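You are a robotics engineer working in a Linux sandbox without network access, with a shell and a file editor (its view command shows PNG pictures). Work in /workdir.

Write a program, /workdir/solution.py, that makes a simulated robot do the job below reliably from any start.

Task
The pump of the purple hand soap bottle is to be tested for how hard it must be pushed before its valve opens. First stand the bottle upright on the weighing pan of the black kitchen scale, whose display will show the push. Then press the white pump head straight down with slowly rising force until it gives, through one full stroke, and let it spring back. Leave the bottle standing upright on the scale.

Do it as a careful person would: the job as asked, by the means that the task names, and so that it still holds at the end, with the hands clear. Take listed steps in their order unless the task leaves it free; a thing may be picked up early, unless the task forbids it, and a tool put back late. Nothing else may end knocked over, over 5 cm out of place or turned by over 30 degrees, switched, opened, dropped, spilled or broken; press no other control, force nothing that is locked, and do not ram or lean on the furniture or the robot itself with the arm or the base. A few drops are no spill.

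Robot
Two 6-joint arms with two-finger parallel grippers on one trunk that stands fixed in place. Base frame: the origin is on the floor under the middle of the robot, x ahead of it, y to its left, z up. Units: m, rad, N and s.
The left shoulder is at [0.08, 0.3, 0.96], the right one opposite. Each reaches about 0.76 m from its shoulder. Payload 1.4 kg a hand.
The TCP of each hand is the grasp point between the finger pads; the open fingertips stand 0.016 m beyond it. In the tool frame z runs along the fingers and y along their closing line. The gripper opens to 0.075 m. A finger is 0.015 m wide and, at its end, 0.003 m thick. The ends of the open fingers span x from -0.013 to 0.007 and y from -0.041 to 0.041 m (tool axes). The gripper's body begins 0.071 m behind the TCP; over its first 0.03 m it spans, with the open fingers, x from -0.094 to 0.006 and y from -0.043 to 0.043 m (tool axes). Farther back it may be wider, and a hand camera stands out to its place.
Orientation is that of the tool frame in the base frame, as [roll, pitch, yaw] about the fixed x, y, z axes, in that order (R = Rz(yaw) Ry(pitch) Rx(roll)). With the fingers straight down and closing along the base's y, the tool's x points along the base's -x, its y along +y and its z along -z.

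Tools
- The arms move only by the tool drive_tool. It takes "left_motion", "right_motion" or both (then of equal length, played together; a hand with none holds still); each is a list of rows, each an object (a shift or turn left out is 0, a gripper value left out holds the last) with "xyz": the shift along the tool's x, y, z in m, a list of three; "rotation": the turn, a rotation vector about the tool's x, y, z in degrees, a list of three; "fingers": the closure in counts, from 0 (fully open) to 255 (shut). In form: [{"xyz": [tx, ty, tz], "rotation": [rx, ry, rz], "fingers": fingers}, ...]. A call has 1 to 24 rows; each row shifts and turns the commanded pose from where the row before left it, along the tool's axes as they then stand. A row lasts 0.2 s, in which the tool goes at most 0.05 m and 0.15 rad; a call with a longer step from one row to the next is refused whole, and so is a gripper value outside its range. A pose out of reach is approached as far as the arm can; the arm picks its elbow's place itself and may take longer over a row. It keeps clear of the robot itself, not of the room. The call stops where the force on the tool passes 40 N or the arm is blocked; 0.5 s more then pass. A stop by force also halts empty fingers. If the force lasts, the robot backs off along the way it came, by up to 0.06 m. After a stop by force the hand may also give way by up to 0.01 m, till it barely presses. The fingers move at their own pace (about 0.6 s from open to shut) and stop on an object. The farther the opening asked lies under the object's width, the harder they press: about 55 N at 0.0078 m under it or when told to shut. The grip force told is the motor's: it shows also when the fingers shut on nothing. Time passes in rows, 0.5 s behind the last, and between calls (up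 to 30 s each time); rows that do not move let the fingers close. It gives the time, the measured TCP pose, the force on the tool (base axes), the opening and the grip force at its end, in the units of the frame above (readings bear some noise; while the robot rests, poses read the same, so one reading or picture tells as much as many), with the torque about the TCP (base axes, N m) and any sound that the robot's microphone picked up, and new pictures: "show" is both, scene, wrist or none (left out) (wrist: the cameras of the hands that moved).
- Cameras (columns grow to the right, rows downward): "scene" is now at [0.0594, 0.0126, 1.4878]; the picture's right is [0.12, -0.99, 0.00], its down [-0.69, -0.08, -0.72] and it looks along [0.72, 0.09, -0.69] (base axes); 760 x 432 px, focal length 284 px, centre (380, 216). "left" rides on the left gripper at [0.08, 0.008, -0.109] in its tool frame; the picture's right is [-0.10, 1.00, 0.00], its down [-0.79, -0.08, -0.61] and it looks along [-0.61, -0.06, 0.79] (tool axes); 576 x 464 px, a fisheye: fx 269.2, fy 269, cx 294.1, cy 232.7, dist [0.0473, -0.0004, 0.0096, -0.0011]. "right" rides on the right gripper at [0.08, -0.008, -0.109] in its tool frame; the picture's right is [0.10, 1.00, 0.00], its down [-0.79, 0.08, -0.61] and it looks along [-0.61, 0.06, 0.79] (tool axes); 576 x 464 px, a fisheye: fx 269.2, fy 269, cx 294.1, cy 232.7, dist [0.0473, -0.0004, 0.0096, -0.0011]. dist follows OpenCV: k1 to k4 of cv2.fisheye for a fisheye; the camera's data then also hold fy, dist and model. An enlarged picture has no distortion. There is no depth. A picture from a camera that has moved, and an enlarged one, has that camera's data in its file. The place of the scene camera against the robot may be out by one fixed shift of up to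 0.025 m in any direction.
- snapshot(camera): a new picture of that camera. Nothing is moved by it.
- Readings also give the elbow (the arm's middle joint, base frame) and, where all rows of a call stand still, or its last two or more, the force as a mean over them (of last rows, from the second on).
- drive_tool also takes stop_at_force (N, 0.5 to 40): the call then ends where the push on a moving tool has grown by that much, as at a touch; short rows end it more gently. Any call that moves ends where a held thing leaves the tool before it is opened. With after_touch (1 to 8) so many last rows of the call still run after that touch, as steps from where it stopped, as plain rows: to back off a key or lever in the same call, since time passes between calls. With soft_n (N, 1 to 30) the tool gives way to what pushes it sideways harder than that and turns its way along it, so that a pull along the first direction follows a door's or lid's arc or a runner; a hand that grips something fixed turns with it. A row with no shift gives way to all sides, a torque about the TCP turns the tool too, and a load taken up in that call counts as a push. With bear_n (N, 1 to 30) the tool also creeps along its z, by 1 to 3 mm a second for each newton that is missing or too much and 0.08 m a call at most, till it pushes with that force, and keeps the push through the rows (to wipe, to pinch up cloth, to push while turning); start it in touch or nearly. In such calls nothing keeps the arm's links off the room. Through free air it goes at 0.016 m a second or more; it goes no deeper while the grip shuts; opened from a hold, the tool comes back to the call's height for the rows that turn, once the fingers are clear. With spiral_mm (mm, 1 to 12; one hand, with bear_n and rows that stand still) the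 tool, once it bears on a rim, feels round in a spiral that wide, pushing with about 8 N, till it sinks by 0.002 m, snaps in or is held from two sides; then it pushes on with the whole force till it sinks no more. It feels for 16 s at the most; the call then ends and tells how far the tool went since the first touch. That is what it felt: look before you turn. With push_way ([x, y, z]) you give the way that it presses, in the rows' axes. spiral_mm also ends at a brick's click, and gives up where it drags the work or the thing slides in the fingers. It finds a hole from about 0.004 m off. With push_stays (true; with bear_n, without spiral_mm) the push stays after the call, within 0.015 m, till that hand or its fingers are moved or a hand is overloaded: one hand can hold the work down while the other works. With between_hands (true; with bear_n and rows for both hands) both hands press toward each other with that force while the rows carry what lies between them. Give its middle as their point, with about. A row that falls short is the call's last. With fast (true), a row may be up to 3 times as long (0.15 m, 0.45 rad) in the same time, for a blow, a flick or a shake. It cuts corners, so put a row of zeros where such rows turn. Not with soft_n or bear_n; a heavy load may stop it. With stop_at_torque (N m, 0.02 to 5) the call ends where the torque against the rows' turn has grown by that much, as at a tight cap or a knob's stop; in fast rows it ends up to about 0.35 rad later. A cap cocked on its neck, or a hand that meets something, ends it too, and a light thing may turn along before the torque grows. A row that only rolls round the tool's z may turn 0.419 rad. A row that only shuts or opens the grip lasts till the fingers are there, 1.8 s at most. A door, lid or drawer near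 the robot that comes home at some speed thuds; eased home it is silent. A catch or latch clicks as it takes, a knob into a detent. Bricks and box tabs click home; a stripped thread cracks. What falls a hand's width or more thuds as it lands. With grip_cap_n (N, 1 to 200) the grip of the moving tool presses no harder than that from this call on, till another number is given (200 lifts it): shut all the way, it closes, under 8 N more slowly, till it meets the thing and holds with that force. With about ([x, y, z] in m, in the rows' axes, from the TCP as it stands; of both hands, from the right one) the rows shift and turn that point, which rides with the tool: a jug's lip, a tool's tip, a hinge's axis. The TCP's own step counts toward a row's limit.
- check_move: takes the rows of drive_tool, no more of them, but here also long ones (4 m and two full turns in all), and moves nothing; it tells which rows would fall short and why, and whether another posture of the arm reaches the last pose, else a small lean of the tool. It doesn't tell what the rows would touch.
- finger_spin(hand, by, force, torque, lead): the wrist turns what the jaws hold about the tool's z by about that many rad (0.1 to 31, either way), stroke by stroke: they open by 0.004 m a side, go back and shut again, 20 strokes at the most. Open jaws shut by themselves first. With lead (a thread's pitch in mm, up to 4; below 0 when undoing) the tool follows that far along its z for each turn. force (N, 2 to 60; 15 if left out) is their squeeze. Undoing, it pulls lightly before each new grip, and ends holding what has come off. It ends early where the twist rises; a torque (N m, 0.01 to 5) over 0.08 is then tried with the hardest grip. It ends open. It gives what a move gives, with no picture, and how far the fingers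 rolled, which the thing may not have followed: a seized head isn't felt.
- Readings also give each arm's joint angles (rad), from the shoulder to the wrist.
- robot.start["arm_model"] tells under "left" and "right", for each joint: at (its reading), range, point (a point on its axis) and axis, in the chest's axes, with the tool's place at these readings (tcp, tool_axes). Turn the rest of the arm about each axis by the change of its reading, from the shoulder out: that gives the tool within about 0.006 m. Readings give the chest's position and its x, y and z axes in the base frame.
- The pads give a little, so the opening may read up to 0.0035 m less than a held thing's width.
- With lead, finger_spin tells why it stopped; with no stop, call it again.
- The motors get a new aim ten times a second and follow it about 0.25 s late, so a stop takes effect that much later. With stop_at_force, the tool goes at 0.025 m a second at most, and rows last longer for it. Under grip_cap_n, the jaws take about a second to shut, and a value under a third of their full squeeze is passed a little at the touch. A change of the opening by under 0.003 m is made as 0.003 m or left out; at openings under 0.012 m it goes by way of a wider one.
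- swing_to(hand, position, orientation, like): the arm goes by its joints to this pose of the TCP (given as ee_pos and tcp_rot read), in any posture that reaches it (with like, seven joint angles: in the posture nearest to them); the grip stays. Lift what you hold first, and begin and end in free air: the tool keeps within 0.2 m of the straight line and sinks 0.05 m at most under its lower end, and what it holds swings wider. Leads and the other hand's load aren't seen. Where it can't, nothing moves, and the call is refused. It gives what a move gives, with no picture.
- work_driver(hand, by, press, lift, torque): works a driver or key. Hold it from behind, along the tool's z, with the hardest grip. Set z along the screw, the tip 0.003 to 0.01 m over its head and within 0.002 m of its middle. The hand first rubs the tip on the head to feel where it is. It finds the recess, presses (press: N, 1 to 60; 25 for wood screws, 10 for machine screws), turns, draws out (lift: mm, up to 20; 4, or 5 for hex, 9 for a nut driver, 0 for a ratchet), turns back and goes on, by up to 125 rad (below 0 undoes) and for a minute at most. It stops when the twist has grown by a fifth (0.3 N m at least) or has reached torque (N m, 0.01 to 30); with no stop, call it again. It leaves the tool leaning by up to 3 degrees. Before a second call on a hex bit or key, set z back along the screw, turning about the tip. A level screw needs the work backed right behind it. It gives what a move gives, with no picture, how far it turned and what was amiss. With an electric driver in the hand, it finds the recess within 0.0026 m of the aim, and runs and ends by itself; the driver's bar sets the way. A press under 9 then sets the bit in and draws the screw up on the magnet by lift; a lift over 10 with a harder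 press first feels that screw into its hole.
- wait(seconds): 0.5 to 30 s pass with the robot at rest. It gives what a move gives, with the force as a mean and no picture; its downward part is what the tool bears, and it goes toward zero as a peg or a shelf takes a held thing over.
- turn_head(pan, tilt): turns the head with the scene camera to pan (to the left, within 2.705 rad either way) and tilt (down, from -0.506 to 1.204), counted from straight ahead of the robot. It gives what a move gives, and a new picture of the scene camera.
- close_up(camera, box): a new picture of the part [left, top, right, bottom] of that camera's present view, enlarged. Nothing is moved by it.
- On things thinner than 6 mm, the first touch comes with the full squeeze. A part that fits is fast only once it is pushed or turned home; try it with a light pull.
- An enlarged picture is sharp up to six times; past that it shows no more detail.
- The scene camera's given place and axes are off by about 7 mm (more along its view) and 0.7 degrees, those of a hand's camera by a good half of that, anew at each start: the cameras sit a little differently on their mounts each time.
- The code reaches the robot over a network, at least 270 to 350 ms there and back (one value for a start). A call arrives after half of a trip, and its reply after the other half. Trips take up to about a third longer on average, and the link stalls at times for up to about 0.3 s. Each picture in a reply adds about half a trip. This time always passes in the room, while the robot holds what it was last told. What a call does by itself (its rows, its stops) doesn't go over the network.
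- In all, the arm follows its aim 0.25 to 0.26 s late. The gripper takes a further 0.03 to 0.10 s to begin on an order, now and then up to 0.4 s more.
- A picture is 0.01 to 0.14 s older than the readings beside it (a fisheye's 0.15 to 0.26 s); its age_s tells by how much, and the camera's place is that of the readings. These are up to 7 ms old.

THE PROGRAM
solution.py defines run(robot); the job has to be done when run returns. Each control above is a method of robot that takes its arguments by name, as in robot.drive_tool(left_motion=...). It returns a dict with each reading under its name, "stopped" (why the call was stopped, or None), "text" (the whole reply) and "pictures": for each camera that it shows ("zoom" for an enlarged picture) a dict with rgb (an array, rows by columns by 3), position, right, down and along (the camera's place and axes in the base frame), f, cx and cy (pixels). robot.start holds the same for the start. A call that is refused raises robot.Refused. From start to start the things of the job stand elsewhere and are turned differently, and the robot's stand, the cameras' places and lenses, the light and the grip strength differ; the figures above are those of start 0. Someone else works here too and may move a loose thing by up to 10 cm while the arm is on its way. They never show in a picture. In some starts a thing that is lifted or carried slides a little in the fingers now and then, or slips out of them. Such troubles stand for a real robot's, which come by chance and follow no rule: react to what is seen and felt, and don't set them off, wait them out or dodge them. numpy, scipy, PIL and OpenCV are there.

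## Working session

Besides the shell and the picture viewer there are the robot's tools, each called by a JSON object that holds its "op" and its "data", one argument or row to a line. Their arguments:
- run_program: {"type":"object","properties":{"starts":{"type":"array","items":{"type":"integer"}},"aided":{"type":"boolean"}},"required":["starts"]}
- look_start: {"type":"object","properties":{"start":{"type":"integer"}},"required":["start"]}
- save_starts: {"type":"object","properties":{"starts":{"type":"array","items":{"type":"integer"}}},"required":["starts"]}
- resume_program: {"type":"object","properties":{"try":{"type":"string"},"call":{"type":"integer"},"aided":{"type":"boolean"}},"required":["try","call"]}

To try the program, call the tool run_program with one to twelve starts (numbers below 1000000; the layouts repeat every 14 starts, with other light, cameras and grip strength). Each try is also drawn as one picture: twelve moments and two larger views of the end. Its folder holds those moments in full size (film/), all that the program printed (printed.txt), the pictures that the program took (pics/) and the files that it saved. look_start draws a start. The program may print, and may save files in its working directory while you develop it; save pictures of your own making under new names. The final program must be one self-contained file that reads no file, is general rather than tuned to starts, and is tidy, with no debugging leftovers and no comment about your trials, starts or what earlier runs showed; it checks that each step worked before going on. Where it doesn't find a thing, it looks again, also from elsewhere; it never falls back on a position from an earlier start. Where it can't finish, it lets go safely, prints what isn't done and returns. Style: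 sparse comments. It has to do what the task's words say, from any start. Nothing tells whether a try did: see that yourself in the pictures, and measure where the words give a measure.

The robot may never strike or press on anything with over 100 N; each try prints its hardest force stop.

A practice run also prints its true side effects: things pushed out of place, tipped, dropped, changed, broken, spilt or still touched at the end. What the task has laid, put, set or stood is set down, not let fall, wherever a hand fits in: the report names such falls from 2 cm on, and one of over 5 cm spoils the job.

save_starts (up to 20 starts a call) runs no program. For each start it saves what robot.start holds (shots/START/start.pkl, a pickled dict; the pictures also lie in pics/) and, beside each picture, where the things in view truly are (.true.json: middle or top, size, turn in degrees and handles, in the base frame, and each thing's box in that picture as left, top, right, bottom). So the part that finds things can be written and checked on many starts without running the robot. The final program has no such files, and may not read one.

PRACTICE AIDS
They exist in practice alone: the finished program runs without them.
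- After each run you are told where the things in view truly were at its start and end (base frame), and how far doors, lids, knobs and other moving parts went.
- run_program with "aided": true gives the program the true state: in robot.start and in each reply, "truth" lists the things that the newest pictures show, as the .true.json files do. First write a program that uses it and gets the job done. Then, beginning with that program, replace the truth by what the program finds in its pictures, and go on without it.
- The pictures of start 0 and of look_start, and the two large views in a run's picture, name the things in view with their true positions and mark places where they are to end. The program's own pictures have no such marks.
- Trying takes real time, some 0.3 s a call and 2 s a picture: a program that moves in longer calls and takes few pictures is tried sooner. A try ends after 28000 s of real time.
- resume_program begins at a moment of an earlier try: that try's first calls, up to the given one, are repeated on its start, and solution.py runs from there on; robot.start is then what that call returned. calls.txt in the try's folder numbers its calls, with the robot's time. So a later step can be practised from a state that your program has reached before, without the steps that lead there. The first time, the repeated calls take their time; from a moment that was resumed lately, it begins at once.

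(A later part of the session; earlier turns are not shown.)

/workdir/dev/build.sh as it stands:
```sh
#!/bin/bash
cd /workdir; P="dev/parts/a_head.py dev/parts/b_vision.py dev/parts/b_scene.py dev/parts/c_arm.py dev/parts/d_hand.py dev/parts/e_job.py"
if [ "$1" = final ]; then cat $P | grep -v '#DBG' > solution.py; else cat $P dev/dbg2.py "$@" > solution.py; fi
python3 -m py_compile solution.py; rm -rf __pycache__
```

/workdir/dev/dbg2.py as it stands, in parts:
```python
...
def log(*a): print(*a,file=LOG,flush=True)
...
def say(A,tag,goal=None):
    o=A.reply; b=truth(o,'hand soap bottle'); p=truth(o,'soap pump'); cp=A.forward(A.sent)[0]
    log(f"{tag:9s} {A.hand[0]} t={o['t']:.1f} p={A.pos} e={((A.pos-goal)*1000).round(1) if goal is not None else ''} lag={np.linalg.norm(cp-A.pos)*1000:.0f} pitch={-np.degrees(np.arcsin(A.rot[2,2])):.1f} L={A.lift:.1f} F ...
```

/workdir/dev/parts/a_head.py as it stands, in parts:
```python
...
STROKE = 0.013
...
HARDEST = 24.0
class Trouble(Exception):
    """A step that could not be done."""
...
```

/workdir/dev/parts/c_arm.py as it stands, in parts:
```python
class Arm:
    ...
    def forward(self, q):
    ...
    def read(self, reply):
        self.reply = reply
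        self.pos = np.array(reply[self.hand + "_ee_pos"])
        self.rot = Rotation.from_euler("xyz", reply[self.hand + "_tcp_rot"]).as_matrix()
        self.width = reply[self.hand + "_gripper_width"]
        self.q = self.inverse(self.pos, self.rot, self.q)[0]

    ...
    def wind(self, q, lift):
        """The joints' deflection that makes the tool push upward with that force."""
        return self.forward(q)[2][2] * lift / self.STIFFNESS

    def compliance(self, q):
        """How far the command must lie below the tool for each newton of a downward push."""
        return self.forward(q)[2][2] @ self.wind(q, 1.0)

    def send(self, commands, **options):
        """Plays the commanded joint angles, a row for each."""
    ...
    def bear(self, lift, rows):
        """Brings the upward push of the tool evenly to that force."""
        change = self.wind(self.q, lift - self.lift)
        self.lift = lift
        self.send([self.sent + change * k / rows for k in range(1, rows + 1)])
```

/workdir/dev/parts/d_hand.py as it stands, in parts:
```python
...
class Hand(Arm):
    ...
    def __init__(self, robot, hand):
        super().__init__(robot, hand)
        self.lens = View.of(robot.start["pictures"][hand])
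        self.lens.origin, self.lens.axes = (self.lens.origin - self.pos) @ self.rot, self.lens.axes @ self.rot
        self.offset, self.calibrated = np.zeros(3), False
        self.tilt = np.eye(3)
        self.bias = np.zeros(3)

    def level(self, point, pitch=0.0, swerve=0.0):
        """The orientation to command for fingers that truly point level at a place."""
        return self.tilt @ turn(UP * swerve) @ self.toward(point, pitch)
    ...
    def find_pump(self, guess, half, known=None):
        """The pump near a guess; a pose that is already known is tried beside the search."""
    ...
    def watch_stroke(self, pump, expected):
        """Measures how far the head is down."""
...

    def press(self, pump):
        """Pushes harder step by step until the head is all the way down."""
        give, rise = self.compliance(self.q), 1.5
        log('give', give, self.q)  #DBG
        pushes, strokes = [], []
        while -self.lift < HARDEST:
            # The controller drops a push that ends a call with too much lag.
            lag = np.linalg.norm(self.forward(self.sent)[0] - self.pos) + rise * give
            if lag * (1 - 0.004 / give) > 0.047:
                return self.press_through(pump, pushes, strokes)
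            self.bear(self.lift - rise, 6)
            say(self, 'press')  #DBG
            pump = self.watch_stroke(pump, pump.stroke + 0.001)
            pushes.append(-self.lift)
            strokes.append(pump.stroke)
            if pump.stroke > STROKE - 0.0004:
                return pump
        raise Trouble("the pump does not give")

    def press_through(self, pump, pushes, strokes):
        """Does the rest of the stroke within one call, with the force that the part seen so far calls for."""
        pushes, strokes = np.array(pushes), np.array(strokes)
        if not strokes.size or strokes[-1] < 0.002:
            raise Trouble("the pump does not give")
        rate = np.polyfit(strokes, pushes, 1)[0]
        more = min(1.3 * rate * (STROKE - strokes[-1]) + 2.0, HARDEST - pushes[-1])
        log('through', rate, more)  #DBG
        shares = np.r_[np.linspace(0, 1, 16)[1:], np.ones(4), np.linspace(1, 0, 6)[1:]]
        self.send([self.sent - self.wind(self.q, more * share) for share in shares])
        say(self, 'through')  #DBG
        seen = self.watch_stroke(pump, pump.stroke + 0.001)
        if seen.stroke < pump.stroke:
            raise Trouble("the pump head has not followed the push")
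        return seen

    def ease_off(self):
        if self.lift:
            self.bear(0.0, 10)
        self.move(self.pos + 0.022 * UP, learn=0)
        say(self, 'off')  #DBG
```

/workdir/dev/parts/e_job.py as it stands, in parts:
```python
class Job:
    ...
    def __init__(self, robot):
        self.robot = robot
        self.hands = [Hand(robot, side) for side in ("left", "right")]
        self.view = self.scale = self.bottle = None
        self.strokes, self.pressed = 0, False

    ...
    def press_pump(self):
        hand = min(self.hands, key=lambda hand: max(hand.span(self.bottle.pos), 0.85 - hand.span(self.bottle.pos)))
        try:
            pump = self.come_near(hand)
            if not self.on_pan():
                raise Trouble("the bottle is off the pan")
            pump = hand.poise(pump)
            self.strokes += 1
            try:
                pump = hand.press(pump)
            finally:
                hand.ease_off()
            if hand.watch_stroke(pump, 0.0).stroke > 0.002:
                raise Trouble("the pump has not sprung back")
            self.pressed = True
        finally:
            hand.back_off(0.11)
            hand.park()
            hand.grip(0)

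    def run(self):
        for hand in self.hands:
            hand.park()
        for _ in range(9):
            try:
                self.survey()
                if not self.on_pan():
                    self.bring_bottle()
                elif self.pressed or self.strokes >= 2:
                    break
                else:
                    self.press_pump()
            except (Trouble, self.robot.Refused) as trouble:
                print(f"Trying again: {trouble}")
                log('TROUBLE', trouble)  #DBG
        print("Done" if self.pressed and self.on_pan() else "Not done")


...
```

```bash
cd /workdir; cut -c1-190 runs/018_start3/log.txt | head -95; echo; cut -c1-190 runs/018_start1/log.txt | tail -75
```

```text
scale [0.6232 0.3613 0.9409] 0.1 0.94
bottle [0.6075 0.1422 0.9229] [ -16. -219.  -18.] -2 0.61
fingers left [ 0.0009 -0.0016  0.0026] 0.66
near      l t=18.0 p=[0.4159 0.1982 1.0779] e= lag=3 pitch=0.4 L=0.0 Fz=2.3 w=0.0751 | ([0.6, 0.13, 0.997], -90.0, 0) -0.0 
track [ 0.4 -0.4 -0. ] 0.72
bottle [0.6078 0.1424 0.9229] [ -16. -219.  -18.] -2 0.62
   see [([-12.3, -18.3, -0.8], 0.68)] [0.5 2.3]
in0.1     l t=22.5 p=[0.499  0.1556 1.0794] e= lag=6 pitch=-0.1 L=0.0 Fz=-0.7 w=0.0751 | ([0.6, 0.13, 0.997], -90.0, 0) -0.0 
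   see [([3.3, 1.2, 1.1], 0.78), ([3.3, 1.1, 1.1], 0.79)] [-0.7 -0.1]
in0.05    l t=25.3 p=[0.5514 0.1406 1.0813] e= lag=4 pitch=-1.1 L=0.0 Fz=-0.8 w=0.0751 | ([0.6, 0.13, 0.997], -90.0, 0) -0.0 
   see [([3.3, 3.4, 1.8], 0.78), ([8.7, -2.8, 3.4], 0.36)] [-0.7  0.4]
in0.025   l t=29.2 p=[0.5774 0.1346 1.0799] e= lag=9 pitch=-1.6 L=0.0 Fz=1.0 w=0.0751 | ([0.6, 0.13, 0.997], -90.0, 0) -0.0 
   see [([-0.0, -0.4, 0.9], 0.75), ([0.1, -0.5, 1.0], 0.77)] [ 0.1 -0.2]
in0.0     l t=31.7 p=[0.6012 0.1277 1.0834] e= lag=5 pitch=-1.8 L=0.0 Fz=-0.9 w=0.0751 | ([0.6, 0.13, 0.997], -90.0, 0) -0.0 
   see [([-0.6, 0.6, 0.5], 0.66), ([-0.5, 0.6, 0.5], 0.71)] [ 0.1 -0.1]
grip      l t=36.2 p=[0.6019 0.1295 1.0796] e=[ 0.6  1.1 -2.8] lag=3 pitch=-0.8 L=0.0 Fz=-0.1 w=0.0329 | ([0.6, 0.13, 0.997], -90.0, 0) -0.0 
   see [([-0.4, 1.4, -0.6], 0.57), ([-0.7, 1.5, -1.0], 0.55)] [-0.1  0.3]
bias [-0.0065 -0.014   0.0005] [-2.3 -0.7  0. ]
carry     l t=42.5 p=[0.6031 0.129  1.1139] e=[ 1.8  0.6 -4.5] lag=62 pitch=-1.1 L=4.6 Fz=-4.2 w=0.0329 | ([0.601, 0.129, 1.028], -90.0, 0) -0.0 
   see [([-0.3, -0.3, -0.7], 0.6), ([-0.3, -0.3, -0.8], 0.6)] [-0.3  0.5]
carry     l t=47.9 p=[0.6182 0.3457 1.116 ] e=[ 1.1 -1.3 -2.4] lag=55 pitch=-0.2 L=4.6 Fz=-4.8 w=0.0329 | ([0.614, 0.343, 1.031], -68.0, 1) -0.0 
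   see [([0.2, 0.3, 0.3], 0.66), ([0.2, 0.3, 0.3], 0.65)] [-0.4  0.6]
track [ 0.   0.3 -0. ] 0.78
lower     l t=51.0 p=[0.6182 0.346  1.1112] e= lag=47 pitch=-0.3 L=4.6 Fz=-2.6 w=0.0329 | ([0.614, 0.343, 1.026], -68.0, 1) -0.0 
lower     l t=52.5 p=[0.6185 0.3463 1.1057] e= lag=48 pitch=-0.2 L=4.6 Fz=-2.4 w=0.0329 | ([0.614, 0.343, 1.021], -68.0, 1) -0.0 
lower     l t=54.0 p=[0.6182 0.3457 1.1003] e= lag=48 pitch=-0.2 L=4.6 Fz=-1.8 w=0.0329 | ([0.614, 0.343, 1.016], -68.0, 1) -0.0 
lower     l t=55.5 p=[0.6178 0.3465 1.1002] e= lag=42 pitch=-1.0 L=4.6 Fz=-1.0 w=0.0329 | ([0.615, 0.343, 1.016], -68.0, 1) -0.0 
probe     l t=57.0 p=[0.6186 0.3463 1.0996] e= lag=31 pitch=-1.1 L=3.6 Fz=-1.6 w=0.0329 | ([0.616, 0.344, 1.015], -68.0, 1) -0.0 
open      l t=61.8 p=[0.6184 0.3457 1.0979] e= lag=12 pitch=-0.8 L=0.0 Fz=-0.9 w=0.0747 | ([0.616, 0.342, 1.015], -68.0, 0) -0.0 
scale [0.6238 0.3619 0.9402] 0.3 0.82
bottle [0.6234 0.3563 0.9402] [-0. -6.  0.] 17 0.56
near      l t=73.2 p=[0.418  0.3288 1.0971] e= lag=5 pitch=0.2 L=0.0 Fz=1.7 w=0.0747 | ([0.616, 0.342, 1.015], -68.0, 0) -0.0 
track [ 0.4 -0.2 -0. ] 0.72
bottle [0.6221 0.3556 0.9402] [-2. -6.  0.] 20 0.52
   see [([1.4, -7.5, -2.2], 0.7)] [-0.8 -0.7]
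ov0,0.02  l t=81.3 p=[0.5087 0.3277 1.1777] e= lag=2 pitch=2.0 L=0.0 Fz=-4.1 w=0.0 | ([0.616, 0.342, 1.015], -68.0, 0) -0.0 
   see [([-0.0, 3.1, 1.2], 0.67), ([4.6, 0.3, 1.4], 0.32)] [0.9 0.4]
ov0.4,0.025 l t=84.4 p=[0.5626 0.3575 1.1864] e= lag=2 pitch=2.5 L=0.0 Fz=-2.7 w=0.0 | ([0.616, 0.342, 1.015], -68.0, 0) -0.0 
   see [([-5.7, 4.6, -1.2], 0.61), ([-6.0, 4.7, -1.2], 0.59)] [ 1.1 -1.3]
ov0.8,0.022 l t=90.1 p=[0.5935 0.3594 1.183 ] e= lag=3 pitch=3.2 L=0.0 Fz=2.4 w=0.0 | ([0.616, 0.342, 1.015], -68.0, 0) -0.0 
   see [([-2.8, -0.6, -0.9], 0.64), ([-3.0, -0.4, -1.0], 0.64)] [ 0.2 -0.6]
ov1,0.012 l t=94.1 p=[0.6064 0.347  1.1736] e= lag=5 pitch=3.9 L=0.0 Fz=-4.5 w=0.0 | ([0.616, 0.342, 1.015], -68.0, 0) -0.0 
   see [([-0.5, 0.5, -0.8], 0.68), ([-0.5, 0.5, -0.8], 0.69)] [ 0.1 -0.2]
ov1,0.005 l t=99.1 p=[0.607  0.3465 1.1637] e= lag=7 pitch=4.0 L=0.0 Fz=0.6 w=0.0 | ([0.616, 0.342, 1.015], -68.0, 0) -0.0 
   see [([-0.2, -0.1, 0.9], 0.73), ([-0.2, -0.1, 0.9], 0.76)] [-0.3  0.4]
ov1,0.004 l t=101.3 p=[0.6062 0.3487 1.1644] e= lag=6 pitch=3.7 L=0.0 Fz=1.6 w=0.0 | ([0.616, 0.342, 1.015], -68.0, 0) -0.0 
give 0.006739536347826432 [-0.3718  0.5074  1.138   0.1073  0.3602 -0.1681]
press     l t=103.3 p=[0.6058 0.3485 1.1584] e= lag=2 pitch=3.9 L=-1.5 Fz=0.2 w=0.0 | ([0.616, 0.342, 1.015], -68.0, 0) -0.0 
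   stroke 0.4 0.75 [ 0.   2.7 -0.4] [-0.3  0.3]
press     l t=106.2 p=[0.6056 0.3483 1.157 ] e= lag=7 pitch=4.0 L=-3.0 Fz=1.8 w=0.0 | ([0.616, 0.342, 1.015], -68.0, 0) 0.0011 
   stroke 1.4 0.76 [-0.2  0.2 -0.5] [-0.2  0.4]
press     l t=109.1 p=[0.6052 0.3488 1.1552] e= lag=16 pitch=4.1 L=-4.5 Fz=3.8 w=0.0 | ([0.616, 0.342, 1.015], -68.0, 0) 0.0025 
   stroke 2.9 0.8 [-0.1  0.4 -0.2] [-0.2  0.4]
press     l t=112.0 p=[0.6043 0.3486 1.1539] e= lag=24 pitch=4.4 L=-6.0 Fz=4.4 w=0.0 | ([0.616, 0.342, 1.015], -68.0, 0) 0.0035 
   stroke 3.9 0.78 [ 0.1 -0.1 -0.5] [-0.2  0.5]
press     l t=114.9 p=[0.6044 0.3488 1.1514] e= lag=32 pitch=4.5 L=-7.5 Fz=4.3 w=0.0 | ([0.616, 0.342, 1.015], -68.0, 0) 0.0054 
   stroke 5.7 0.78 [ 0.2  0.2 -0.4] [-0.1  0.4]
press     l t=117.7 p=[0.6042 0.3493 1.1508] e= lag=41 pitch=4.6 L=-9.0 Fz=5.9 w=0.0 | ([0.616, 0.342, 1.015], -68.0, 0) 0.0056 
   stroke 6.0 0.79 [-0.2  0.4 -0.8] [0.1 0.5]
press     l t=120.6 p=[0.6047 0.3491 1.1475] e= lag=48 pitch=4.8 L=-10.5 Fz=3.8 w=0.0 | ([0.616, 0.342, 1.015], -68.0, 0) 0.0084 
   stroke 8.1 0.82 [ 0.3 -0.1 -0.4] [0.2 0.3]
press     l t=123.5 p=[0.6044 0.3488 1.147 ] e= lag=57 pitch=5.0 L=-12.0 Fz=5.6 w=0.0 | ([0.616, 0.342, 1.015], -68.0, 0) 0.0087 
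   stroke 9.0 0.84 [ 0.1 -0.3 -0.5] [0.1 0.4]
press     l t=126.5 p=[0.6046 0.3493 1.145 ] e= lag=65 pitch=5.1 L=-13.5 Fz=8.8 w=0.0 | ([0.616, 0.342, 1.015], -68.0, 0) 0.0104 
   stroke 10.7 0.84 [ 0.3  0.3 -0.1] [0.1 0.6]
press     l t=129.4 p=[0.605  0.3491 1.1427] e= lag=72 pitch=5.2 L=-15.0 Fz=7.6 w=0.0 | ([0.616, 0.342, 1.015], -68.0, 0) 0.0118 
   stroke 12.1 0.83 [-0.3  0.2 -0.7] [0.4 0.5]
press     l t=132.3 p=[0.6053 0.3493 1.1411] e= lag=80 pitch=5.3 L=-16.5 Fz=11.6 w=0.0 | ([0.616, 0.342, 1.015], -68.0, 0) 0.013 
   stroke 13.2 0.86 [ 0.4  0.  -0.7] [0.5 0.7]
off       l t=137.4 p=[0.6035 0.3473 1.1854] e= lag=5 pitch=3.3 L=0.0 Fz=-3.9 w=0.0 | ([0.616, 0.342, 1.015], -68.0, 0) -0.0 
   stroke 4.4 0.29 [-1.1 -1.9  1.8] [1.5 1.1]
   stroke 1.2 0.28 [-1.1 -2.1  1.8] [1.8 1.2]
TROUBLE the pump is no longer seen under the fingers
scale [0.6235 0.3617 0.9406] 0.2 0.81
bottle [0.6213 0.3551 0.9406] [-2. -7. -0.] 20 0.54
near      l t=153.4 p=[0.4155 0.3257 1.098 ] e= lag=3 pitch=0.4 L=0.0 Fz=3.1 w=0.0747 | ([0.616, 0.342, 1.015], -68.0, 0) -0.0 
track [ 0.2 -0.3 -0. ] 0.72
bottle [0.6214 0.3551 0.9406] [-2. -6.  0.] 20 0.52
   see [([3.7, -5.7, 0.8], 0.7)] [-2.1  1.4]
ov0,0.02  l t=162.6 p=[0.5095 0.3295 1.1766] e= lag=2 pitch=1.8 L=0.0 Fz=-2.3 w=0.0 | ([0.616, 0.342, 1.015], -68.0, 0) -0.0 
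   see [([-1.6, 5.5, 2.2], 0.61), ([-5.2, -0.6, -0.0], 0.23)] [2.3 0.3]
ov0.4,0.025 l t=165.8 p=[0.5625 0.3595 1.1899] e= lag=2 pitch=3.2 L=0.0 Fz=-4.2 w=0.0 | ([0.616, 0.342, 1.015], -68.0, 0) -0.0 
   see [([-5.4, 2.1, -2.9], 0.63), ([-5.1, 1.9, -2.7], 0.61)] [-0.1 -1. ]
ov0.8,0.022 l t=168.9 p=[0.59  0.36  1.184] e= lag=3 pitch=3.3 L=0.0 Fz=-2.7 w=0.0 | ([0.616, 0.342, 1.015], -68.0, 0) -0.0 
   see [([-2.2, 1.7, -1.1], 0.73), ([-2.2, 1.7, -1.1], 0.69)] [ 0.4 -0.6]
ov1,0.012 l t=175.6 p=[0.6077 0.3498 1.168 ] e= lag=8 pitch=3.9 L=0.0 Fz=-3.5 w=0.0 | ([0.616, 0.342, 1.015], -68.0, 0) -0.0 
   see [([-1.0, 0.7, 0.0], 0.71), ([-1.0, 0.7, -0.0], 0.69)] [-0.3 -0.2]
ov1,0.005 l t=177.9 p=[0.6071 0.3504 1.1651] e= lag=8 pitch=3.7 L=0.0 Fz=3.6 w=0.0 | ([0.616, 0.342, 1.015], -68.0, 0) -0.0 
   see [([0.2, -0.2, -0.0], 0.73), ([0.3, -0.2, -0.0], 0.77)] [-0.2  0.1]
ov1,0.004 l t=180.2 p=[0.6056 0.3496 1.1638] e= lag=8 pitch=3.7 L=0.0 Fz=2.2 w=0.0 | ([0.616, 0.342, 1.015], -68.0, 0) -0.0 
give 0.006719085375000549 [-0.374   0.5069  1.1392  0.1103  0.3599 -0.1636]
press     l t=182.5 p=[0.6052 0.3502 1.1582] e= lag=3 pitch=4.1 L=-1.5 Fz=-3.0 w=0.0 | ([0.616, 0.342, 1.015], -68.0, 0) -0.0 
   stroke 0.3 0.76 [-0.1 -0.  -0.1] [-0.2  0.4]
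press     l t=185.4 p=[0.6049 0.3497 1.1572] e= lag=7 pitch=4.2 L=-3.0 Fz=3.9 w=0.0 | ([0.616, 0.342, 1.015], -68.0, 0) 0.0013 
   stroke 1.7 0.76 [ 0.1  0.2 -0.5] [-0.3  0.6]

grip      r t=47.1 p=[ 0.7269 -0.08    1.0709] e=[ 1.2 -0.7  5.5] lag=13 pitch=0.6 L=0.0 Fz=-0.5 w=0.0328 | ([0.712, -0.08, 0.997], -90.0, 0) -0.0 
   see [([-1.4, -0.1, -0.2], 0.61), ([-1.6, -0.1, -0.4], 0.61)] [ 0.2 -0.4]
bias [ 0.0188  0.0062 -0.0216] [3.1 2.4 0.1]
carry     r t=51.8 p=[ 0.7292 -0.0803  1.108 ] e=[ 3.5 -1.   6.6] lag=63 pitch=0.9 L=4.6 Fz=-7.6 w=0.0328 | ([0.713, -0.079, 1.033], -90.0, 1) -0.0 
   see [([0.5, -0.9, 0.2], 0.59), ([0.4, -1.0, 0.1], 0.6)] [ 0.4 -0.2]
carry     r t=56.5 p=[ 0.649  -0.0481  1.1095] e=[3.3 1.2 8.1] lag=70 pitch=0.6 L=4.6 Fz=-3.6 w=0.0328 | ([0.634, -0.049, 1.034], -85.0, 0) -0.0 
   see [([0.2, 0.1, 0.3], 0.62), ([0.3, 0.1, 0.5], 0.62)] [ 0.5 -0.2]
track [ 0.1  0.1 -0. ] 0.86
lower     r t=59.3 p=[ 0.6488 -0.0475  1.1033] e= lag=49 pitch=0.5 L=4.6 Fz=-1.8 w=0.0328 | ([0.634, -0.048, 1.029], -85.0, 0) -0.0 
lower     r t=60.8 p=[ 0.6475 -0.048   1.0929] e= lag=53 pitch=1.0 L=4.6 Fz=-3.2 w=0.0328 | ([0.632, -0.049, 1.018], -85.0, 1) -0.0 
lower     r t=62.2 p=[ 0.6488 -0.0493  1.0835] e= lag=52 pitch=1.0 L=4.6 Fz=-3.0 w=0.0328 | ([0.632, -0.049, 1.009], -85.0, 1) -0.0 
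lower     r t=63.7 p=[ 0.6478 -0.0478  1.0744] e= lag=51 pitch=1.0 L=4.6 Fz=-1.6 w=0.0328 | ([0.632, -0.049, 1.0], -85.0, 1) -0.0 
lower     r t=65.0 p=[ 0.6483 -0.0472  1.0714] e= lag=45 pitch=0.0 L=4.6 Fz=-1.7 w=0.0328 | ([0.634, -0.048, 0.997], -85.0, 0) -0.0 
lower     r t=66.5 p=[ 0.65   -0.0489  1.0721] e= lag=41 pitch=-0.8 L=4.6 Fz=-1.2 w=0.0328 | ([0.636, -0.048, 0.998], -85.0, 1) -0.0 
probe     r t=67.8 p=[ 0.65   -0.049   1.0714] e= lag=28 pitch=-1.0 L=3.6 Fz=-0.1 w=0.0328 | ([0.636, -0.048, 0.998], -85.0, 1) -0.0 
open      r t=71.8 p=[ 0.6498 -0.0488  1.0695] e= lag=19 pitch=-0.7 L=0.0 Fz=1.9 w=0.0745 | ([0.638, -0.047, 0.997], -85.0, 0) -0.0 
scale [0.7249 0.1358 0.9462] -0.0 0.91
bottle [ 0.6315 -0.0514  0.9282] [ -93. -187.  -18.] 8 0.61
fingers left [-0.0024 -0.0053  0.0021] 0.71
near      l t=87.2 p=[0.4605 0.0499 1.086 ] e= lag=4 pitch=0.4 L=0.0 Fz=-1.3 w=0.0751 | ([0.638, -0.047, 0.997], -85.0, 0) -0.0 
track [ 0.5  0.1 -0. ] 0.67
bottle [ 0.6316 -0.0514  0.9282] [ -94. -187.  -18.] 7 0.61
   see [([2.4, 0.0, -3.8], 0.69)] [-0.9  0.8]
in0.1     l t=91.6 p=[0.548  0.0024 1.0791] e= lag=4 pitch=-1.4 L=0.0 Fz=-0.1 w=0.0751 | ([0.638, -0.047, 0.997], -85.0, 0) -0.0 
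   see [([4.6, 3.9, 1.3], 0.7), ([-2.0, 2.2, -2.1], 0.19)] [-0.3  0. ]
in0.05    l t=95.8 p=[ 0.5955 -0.0221  1.0792] e= lag=12 pitch=-1.1 L=0.0 Fz=1.6 w=0.0751 | ([0.638, -0.047, 0.997], -85.0, 0) -0.0 
   see [([-0.8, -0.7, 0.3], 0.69), ([-0.8, -0.7, 0.3], 0.69)] [-0.1  0. ]
in0.025   l t=99.4 p=[ 0.6157 -0.0355  1.0811] e= lag=4 pitch=-1.7 L=0.0 Fz=-0.6 w=0.0751 | ([0.638, -0.047, 0.997], -85.0, 0) -0.0 
   see [([2.9, -2.8, 3.8], 0.65), ([2.6, -2.5, 3.5], 0.65)] [-0.8  1.2]
in0.0     l t=101.8 p=[ 0.6403 -0.0497  1.0839] e= lag=7 pitch=-2.9 L=0.0 Fz=-0.2 w=0.0751 | ([0.638, -0.047, 0.997], -85.0, 0) -0.0 
   see [([-0.6, 2.6, 0.6], 0.7), ([2.0, -0.2, 4.7], 0.64)] [ 0.4 -0.4]
grip      l t=106.3 p=[ 0.6402 -0.0488  1.0811] e=[ 0.3 -0.3 -3. ] lag=11 pitch=-2.0 L=0.0 Fz=0.0 w=0.0329 | ([0.637, -0.047, 0.997], -85.0, 0) -0.0 
   see [([-1.0, 1.4, -0.5], 0.61), ([-1.0, 1.4, -0.5], 0.61)] [-0.1 -0.3]
bias [ 0.0084  0.0029 -0.003 ] [-1.6 -1.8 -0. ]
carry     l t=111.2 p=[ 0.643  -0.0508  1.1173] e=[ 3.1 -2.3 -2.8] lag=76 pitch=-2.8 L=4.6 Fz=-6.8 w=0.0329 | ([0.641, -0.049, 1.03], -85.0, 0) -0.0 
   see [([0.0, -1.4, -0.4], 0.61), ([0.1, -1.4, -0.3], 0.62)] [-0.8 -0.1]
carry     l t=116.4 p=[0.7351 0.1399 1.1176] e=[ 1.3  1.  -2.5] lag=58 pitch=-1.9 L=4.6 Fz=-4.3 w=0.0329 | ([0.731, 0.137, 1.032], -68.0, 1) -0.0 
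   see [([0.1, 0.2, -0.1], 0.73), ([-0.1, 0.3, -0.3], 0.72)] [-0.2 -0.3]
track [-0.1 -0.3 -0. ] 0.75
lower     l t=119.2 p=[0.7354 0.1398 1.1075] e= lag=55 pitch=-1.8 L=4.6 Fz=-2.2 w=0.0329 | ([0.731, 0.137, 1.022], -68.0, 1) -0.0 
lower     l t=120.7 p=[0.7354 0.1401 1.1007] e= lag=53 pitch=-2.5 L=4.6 Fz=-1.4 w=0.0329 | ([0.732, 0.137, 1.015], -68.0, 1) -0.0 
lower     l t=122.1 p=[0.7357 0.1401 1.1011] e= lag=44 pitch=-3.6 L=4.6 Fz=-1.3 w=0.0329 | ([0.734, 0.137, 1.016], -68.0, 1) -0.0 
probe     l t=123.6 p=[0.7357 0.1401 1.1002] e= lag=31 pitch=-3.6 L=3.6 Fz=-2.7 w=0.0329 | ([0.734, 0.137, 1.016], -68.0, 2) -0.0 
open      l t=127.4 p=[0.7357 0.1392 1.0987] e= lag=21 pitch=-3.4 L=0.0 Fz=0.4 w=0.0751 | ([0.737, 0.136, 1.015], -69.0, 0) -0.0 
scale [0.7252 0.136  0.9459] 0.0 0.85
bottle [0.7308 0.1305 0.9459] [ 6. -6.  0.] 29 0.56
near      l t=141.8 p=[0.5448 0.182  1.0967] e= lag=6 pitch=-1.5 L=0.0 Fz=0.0 w=0.0751 | ([0.737, 0.136, 1.015], -69.0, 0) -0.0 
track [ 0.1 -0.  -0. ] 0.69
bottle [0.7337 0.1309 0.9459] [ 8. -5.  0.] 32 0.56
   see [([-3.1, -1.9, -8.6], 0.59)] [ 1.1 -1.8]
ov0,0.02  l t=151.5 p=[0.6304 0.1573 1.1813] e= lag=3 pitch=3.0 L=0.0 Fz=-2.9 w=0.0 | ([0.737, 0.136, 1.015], -69.0, 0) -0.0 
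   see [([0.3, 2.0, -0.3], 0.59), ([1.1, 1.7, -0.1], 0.58)] [0.2 0.1]
ov0.4,0.025 l t=155.5 p=[0.6788 0.1473 1.1858] e= lag=4 pitch=3.4 L=0.0 Fz=-2.6 w=0.0 | ([0.737, 0.136, 1.015], -69.0, 0) -0.0 
   see [([0.7, 1.1, 0.0], 0.59), ([0.5, 1.2, -0.0], 0.6)] [-0.3  0.1]
ov0.8,0.022 l t=157.8 p=[0.7074 0.1431 1.1823] e= lag=6 pitch=2.7 L=0.0 Fz=-7.0 w=0.0 | ([0.737, 0.136, 1.015], -69.0, 0) -0.0 
   see [([1.5, 3.3, 0.1], 0.58), ([5.0, -1.3, 0.1], 0.22)] [ 0.1 -0.3]
ov1,0.012 l t=160.1 p=[0.7299 0.1404 1.1733] e= lag=7 pitch=2.7 L=0.0 Fz=-5.4 w=0.0 | ([0.737, 0.136, 1.015], -69.0, 0) -0.0 
   see [([0.7, 0.4, -0.1], 0.64), ([1.7, -0.1, 0.1], 0.63)] [-0.7  0.7]
ov1,0.005 l t=165.8 p=[0.7302 0.1417 1.1726] e= lag=3 pitch=0.9 L=0.0 Fz=2.7 w=0.0 | ([0.737, 0.136, 1.015], -69.0, 0) -0.0 
   see [([-0.9, 0.2, 0.3], 0.67), ([-0.9, 0.2, 0.2], 0.7)] [ 0.2 -0.2]
ov1,0.004 l t=171.7 p=[0.7297 0.1413 1.1621] e= lag=9 pitch=2.3 L=0.0 Fz=4.3 w=0.0 | ([0.737, 0.136, 1.015], -69.0, 0) -0.0 
give 0.014150355934917643 [0.2329 0.7905 0.7395 0.0808 1.5714 0.0003]
press     l t=173.9 p=[0.7287 0.1406 1.1592] e= lag=10 pitch=3.1 L=-1.5 Fz=-2.2 w=0.0 | ([0.737, 0.136, 1.015], -69.0, 0) 0.0001 
   stroke 0.4 0.67 [-1.1 -1.6 -0.6] [-0.2  0. ]
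press     l t=176.6 p=[0.7292 0.1412 1.1568] e= lag=28 pitch=3.2 L=-3.0 Fz=4.0 w=0.0 | ([0.737, 0.136, 1.015], -69.0, 0) 0.0021 
   stroke 2.3 0.68 [ 0.  -0.3 -0.6] [-0.1  0. ]
press     l t=179.3 p=[0.7268 0.1419 1.1552] e= lag=47 pitch=4.4 L=-4.5 Fz=-1.2 w=0.0 | ([0.737, 0.136, 1.015], -69.0, 0) 0.0026 
   stroke 3.0 0.67 [ 0.1  0.5 -1.1] [-0.1  0.2]
through 1087.8519773984322 16.169433332324402
through   l t=186.7 p=[0.7281 0.1416 1.1544] e= lag=47 pitch=3.6 L=-4.5 Fz=6.5 w=0.0 | ([0.737, 0.136, 1.015], -69.0, 0) 0.0041 
   stroke 4.4 0.69 [-0.3 -0.4  0.2] [-0.2  0.1]
off       l t=191.5 p=[0.7282 0.1408 1.1806] e= lag=5 pitch=3.4 L=0.0 Fz=-5.3 w=0.0 | ([0.737, 0.136, 1.015], -69.0, 0) -0.0 
   stroke 0.6 0.64 [-0.  0.  2.] [-0.3 -0. ]
scale [0.7255 0.1361 0.9456] 0.0 0.84
bottle [0.7322 0.1307 0.9456] [ 7. -5.  0.] 26 0.55
```

View /workdir/runs/018_start3/film.png

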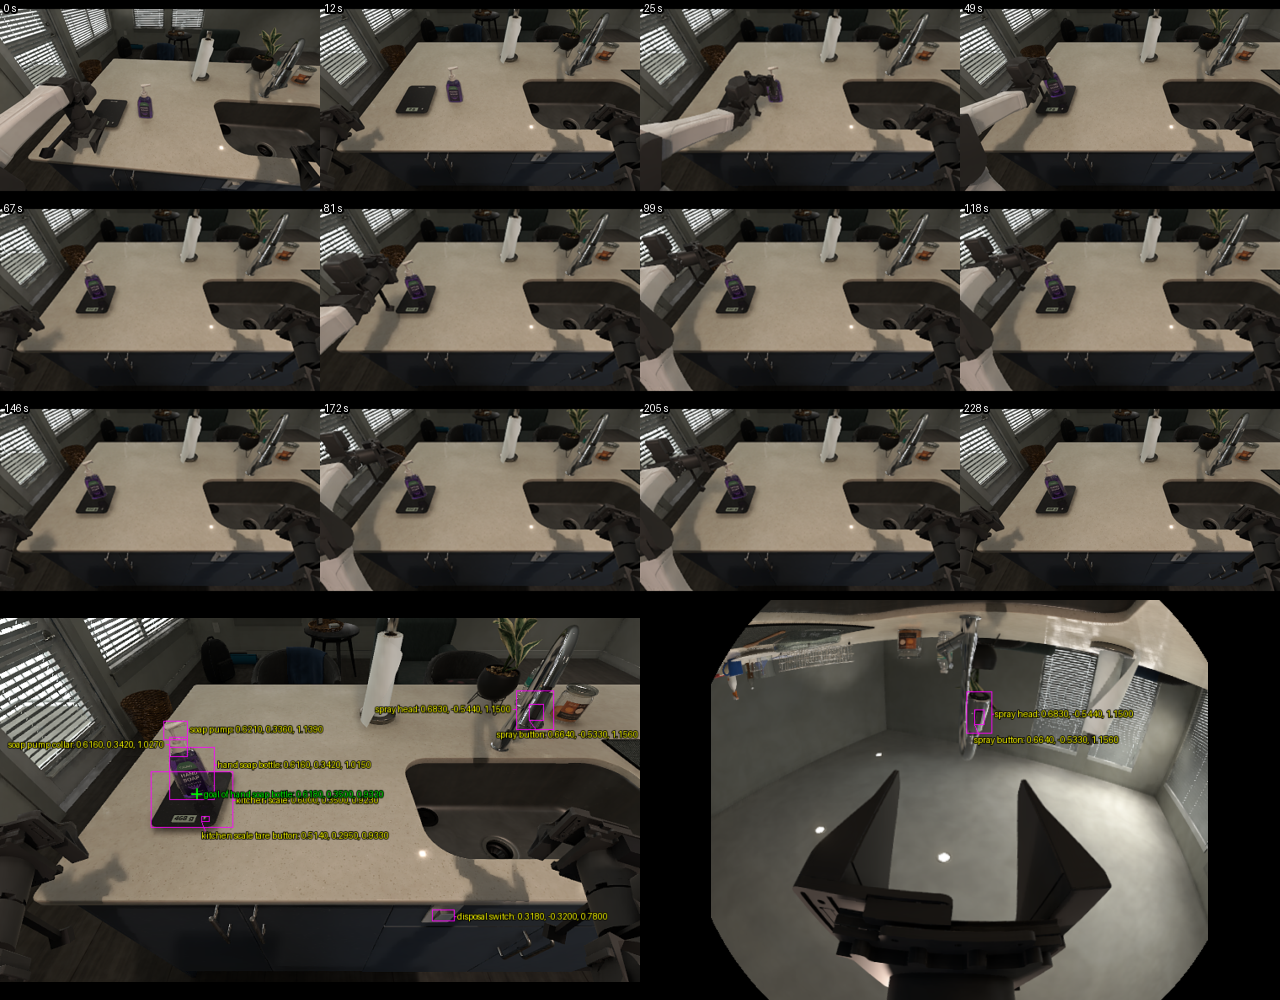

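```bash
cd /workdir; tail -22 runs/018_start1/calls.txt | cut -c1-200; ls runs/018_start1/film runs/018_start1/pics | tail -30; for d in 009 010 013 014 015 016; do cat runs/${d}_start10/printed.txt | head -3; done
```

```text
96 165.8 s drive_tool
97 166.2 s close_up
98 168.0 s drive_tool
99 169.3 s drive_tool
100 170.5 s drive_tool
101 171.7 s drive_tool
102 173.9 s drive_tool
103 174.2 s close_up
104 176.6 s drive_tool
105 176.9 s close_up
106 179.3 s drive_tool
107 179.6 s close_up
108 185.7 s drive_tool
109 186.7 s drive_tool
110 187.0 s close_up
111 190.2 s drive_tool
112 191.5 s drive_tool
113 191.9 s close_up
114 194.7 s drive_tool
115 199.1 s drive_tool
116 200.5 s drive_tool
117 201.8 s turn_head
084_scene.json
084_scene.png
095_scene.json
095_scene.png
097_scene.json
097_scene.png
098_zoom.json
098_zoom.png
104_zoom.json
104_zoom.png
107_zoom.json
107_zoom.png
109_zoom.json
109_zoom.png
112_zoom.json
112_zoom.png
117_zoom.json
117_zoom.png
124_zoom.json
124_zoom.png
126_zoom.json
126_zoom.png
129_zoom.json
129_zoom.png
132_zoom.json
132_zoom.png
136_zoom.json
136_zoom.png
141_scene.json
141_scene.png
Traceback (most recent call last):
Traceback (most recent call last):
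```

View /workdir/runs/018_start1/film.png

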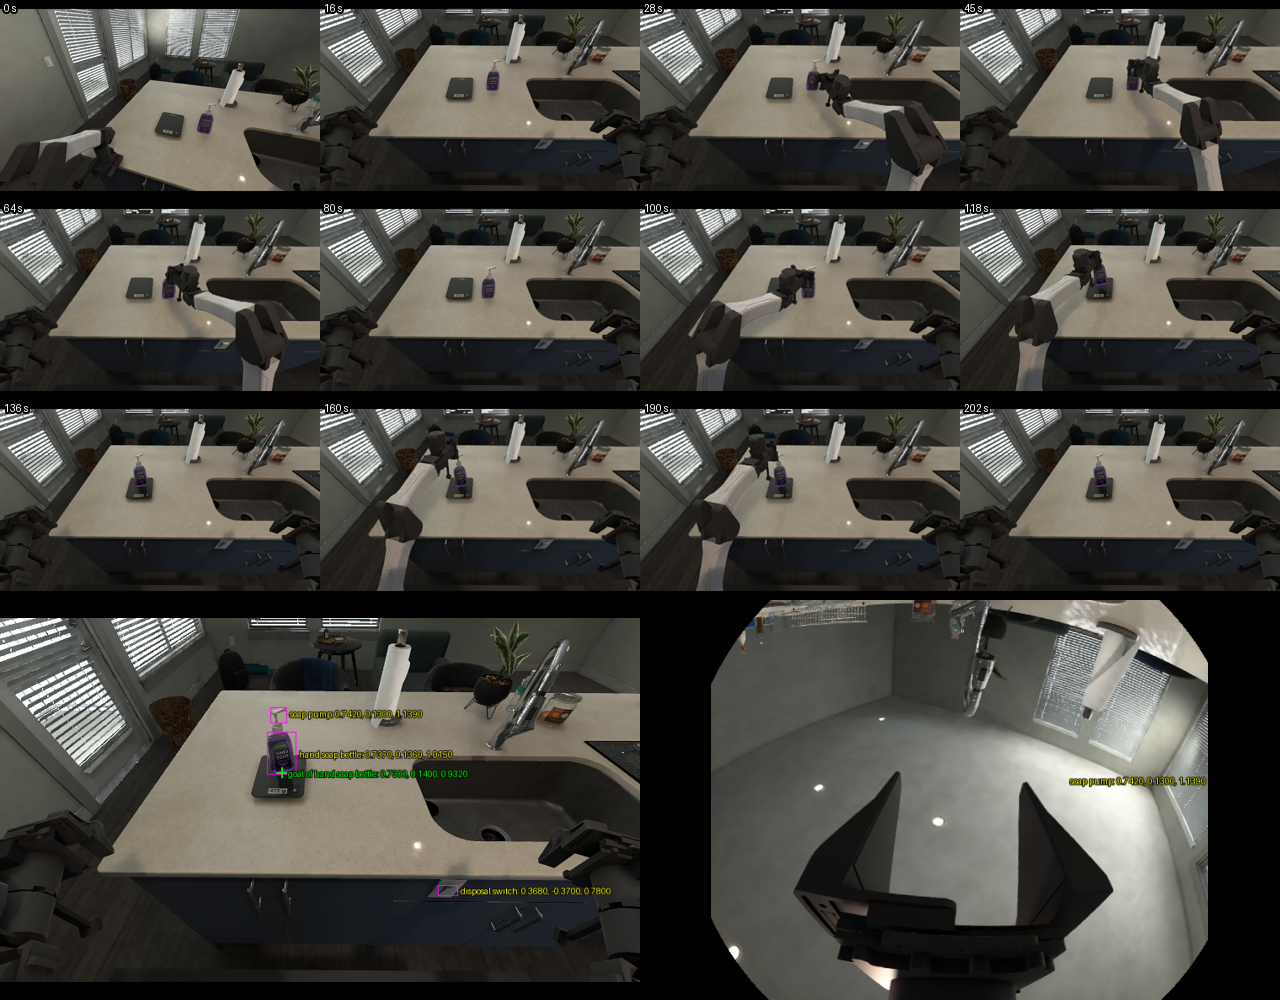

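```bash
cd /workdir; python3 - <<'E'
p='/workdir/dev/parts/d_hand.py'; s=open(p).read()
a=s.index("    def press(self, pump):"); b=s.index("    def ease_off(self):")
s=s[:a]+'''    def press(self, pump):
        """Pushes harder step by step until the head is all the way down."""
        give, rise = self.compliance(self.q), 1.5
        log('give', give, self.q)  #DBG
        while pump.stroke < STROKE - 0.0004:
            if rise - self.lift > HARDEST:
                raise Trouble("the pump does not go all the way down")
            # The controller drops a push that lags too far behind its command at the end of a call.
            lag = np.linalg.norm(self.forward(self.sent)[0] - self.pos) + rise * give
            if lag * (1 - 0.004 / give) > 0.047:
                return self.press_through(pump)
            self.bear(self.lift - rise, 6)
            say(self, 'press')  #DBG
            pump = self.watch_stroke(pump, pump.stroke + 0.001)
            self.deepest = max(self.deepest, pump.stroke)
        return pump

    def press_through(self, pump):
        """Does the rest of the stroke within one call, with the force that the part seen so far calls for."""
        if pump.stroke < 0.001:
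            raise Trouble("the pump does not give")
        peak = np.clip(-1.3 * self.lift * (STROKE + 0.002) / (pump.stroke + 0.002), 0.8 * HARDEST, HARDEST)
        log('through', peak)  #DBG
        self.deepest = STROKE
        shares = np.r_[np.arange(1, 13) / 12, np.ones(4), np.arange(7, -1, -1) / 8]
        self.send([self.sent - self.wind(self.q, (peak + self.lift) * share) for share in shares], stop_at_force=40)
        say(self, 'through')  #DBG
        seen = self.watch_stroke(pump, pump.stroke + 0.001)
        if seen.stroke < pump.stroke - 0.001:
            raise Trouble("the fingers have slid off the pump head")
        return seen

'''+s[b:]
s=s.replace('''        self.bias = np.zeros(3)
''','''        self.bias = np.zeros(3)
        self.held = None
        self.deepest = 0.0
''',1)
open(p,'w').write(s)
p='/workdir/dev/parts/e_job.py'; s=open(p).read()
s=s.replace('''            self.strokes += 1
''','')
s=s.replace('''            if hand.watch_stroke(pump, 0.0).stroke > 0.002:''','''            if hand.watch_stroke(hand.find_pump(pump.pos, 0.02), 0.0).stroke > 0.002:''')
s=s.replace("self.strokes, self.pressed = 0, False","self.pressed = False")
s=s.replace("elif self.pressed or self.strokes >= 2:","elif self.pressed or any(hand.deepest > 0.9 * STROKE for hand in self.hands):")
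open(p,'w').write(s)
E
dev/build.sh
```

```text
(no output)
```

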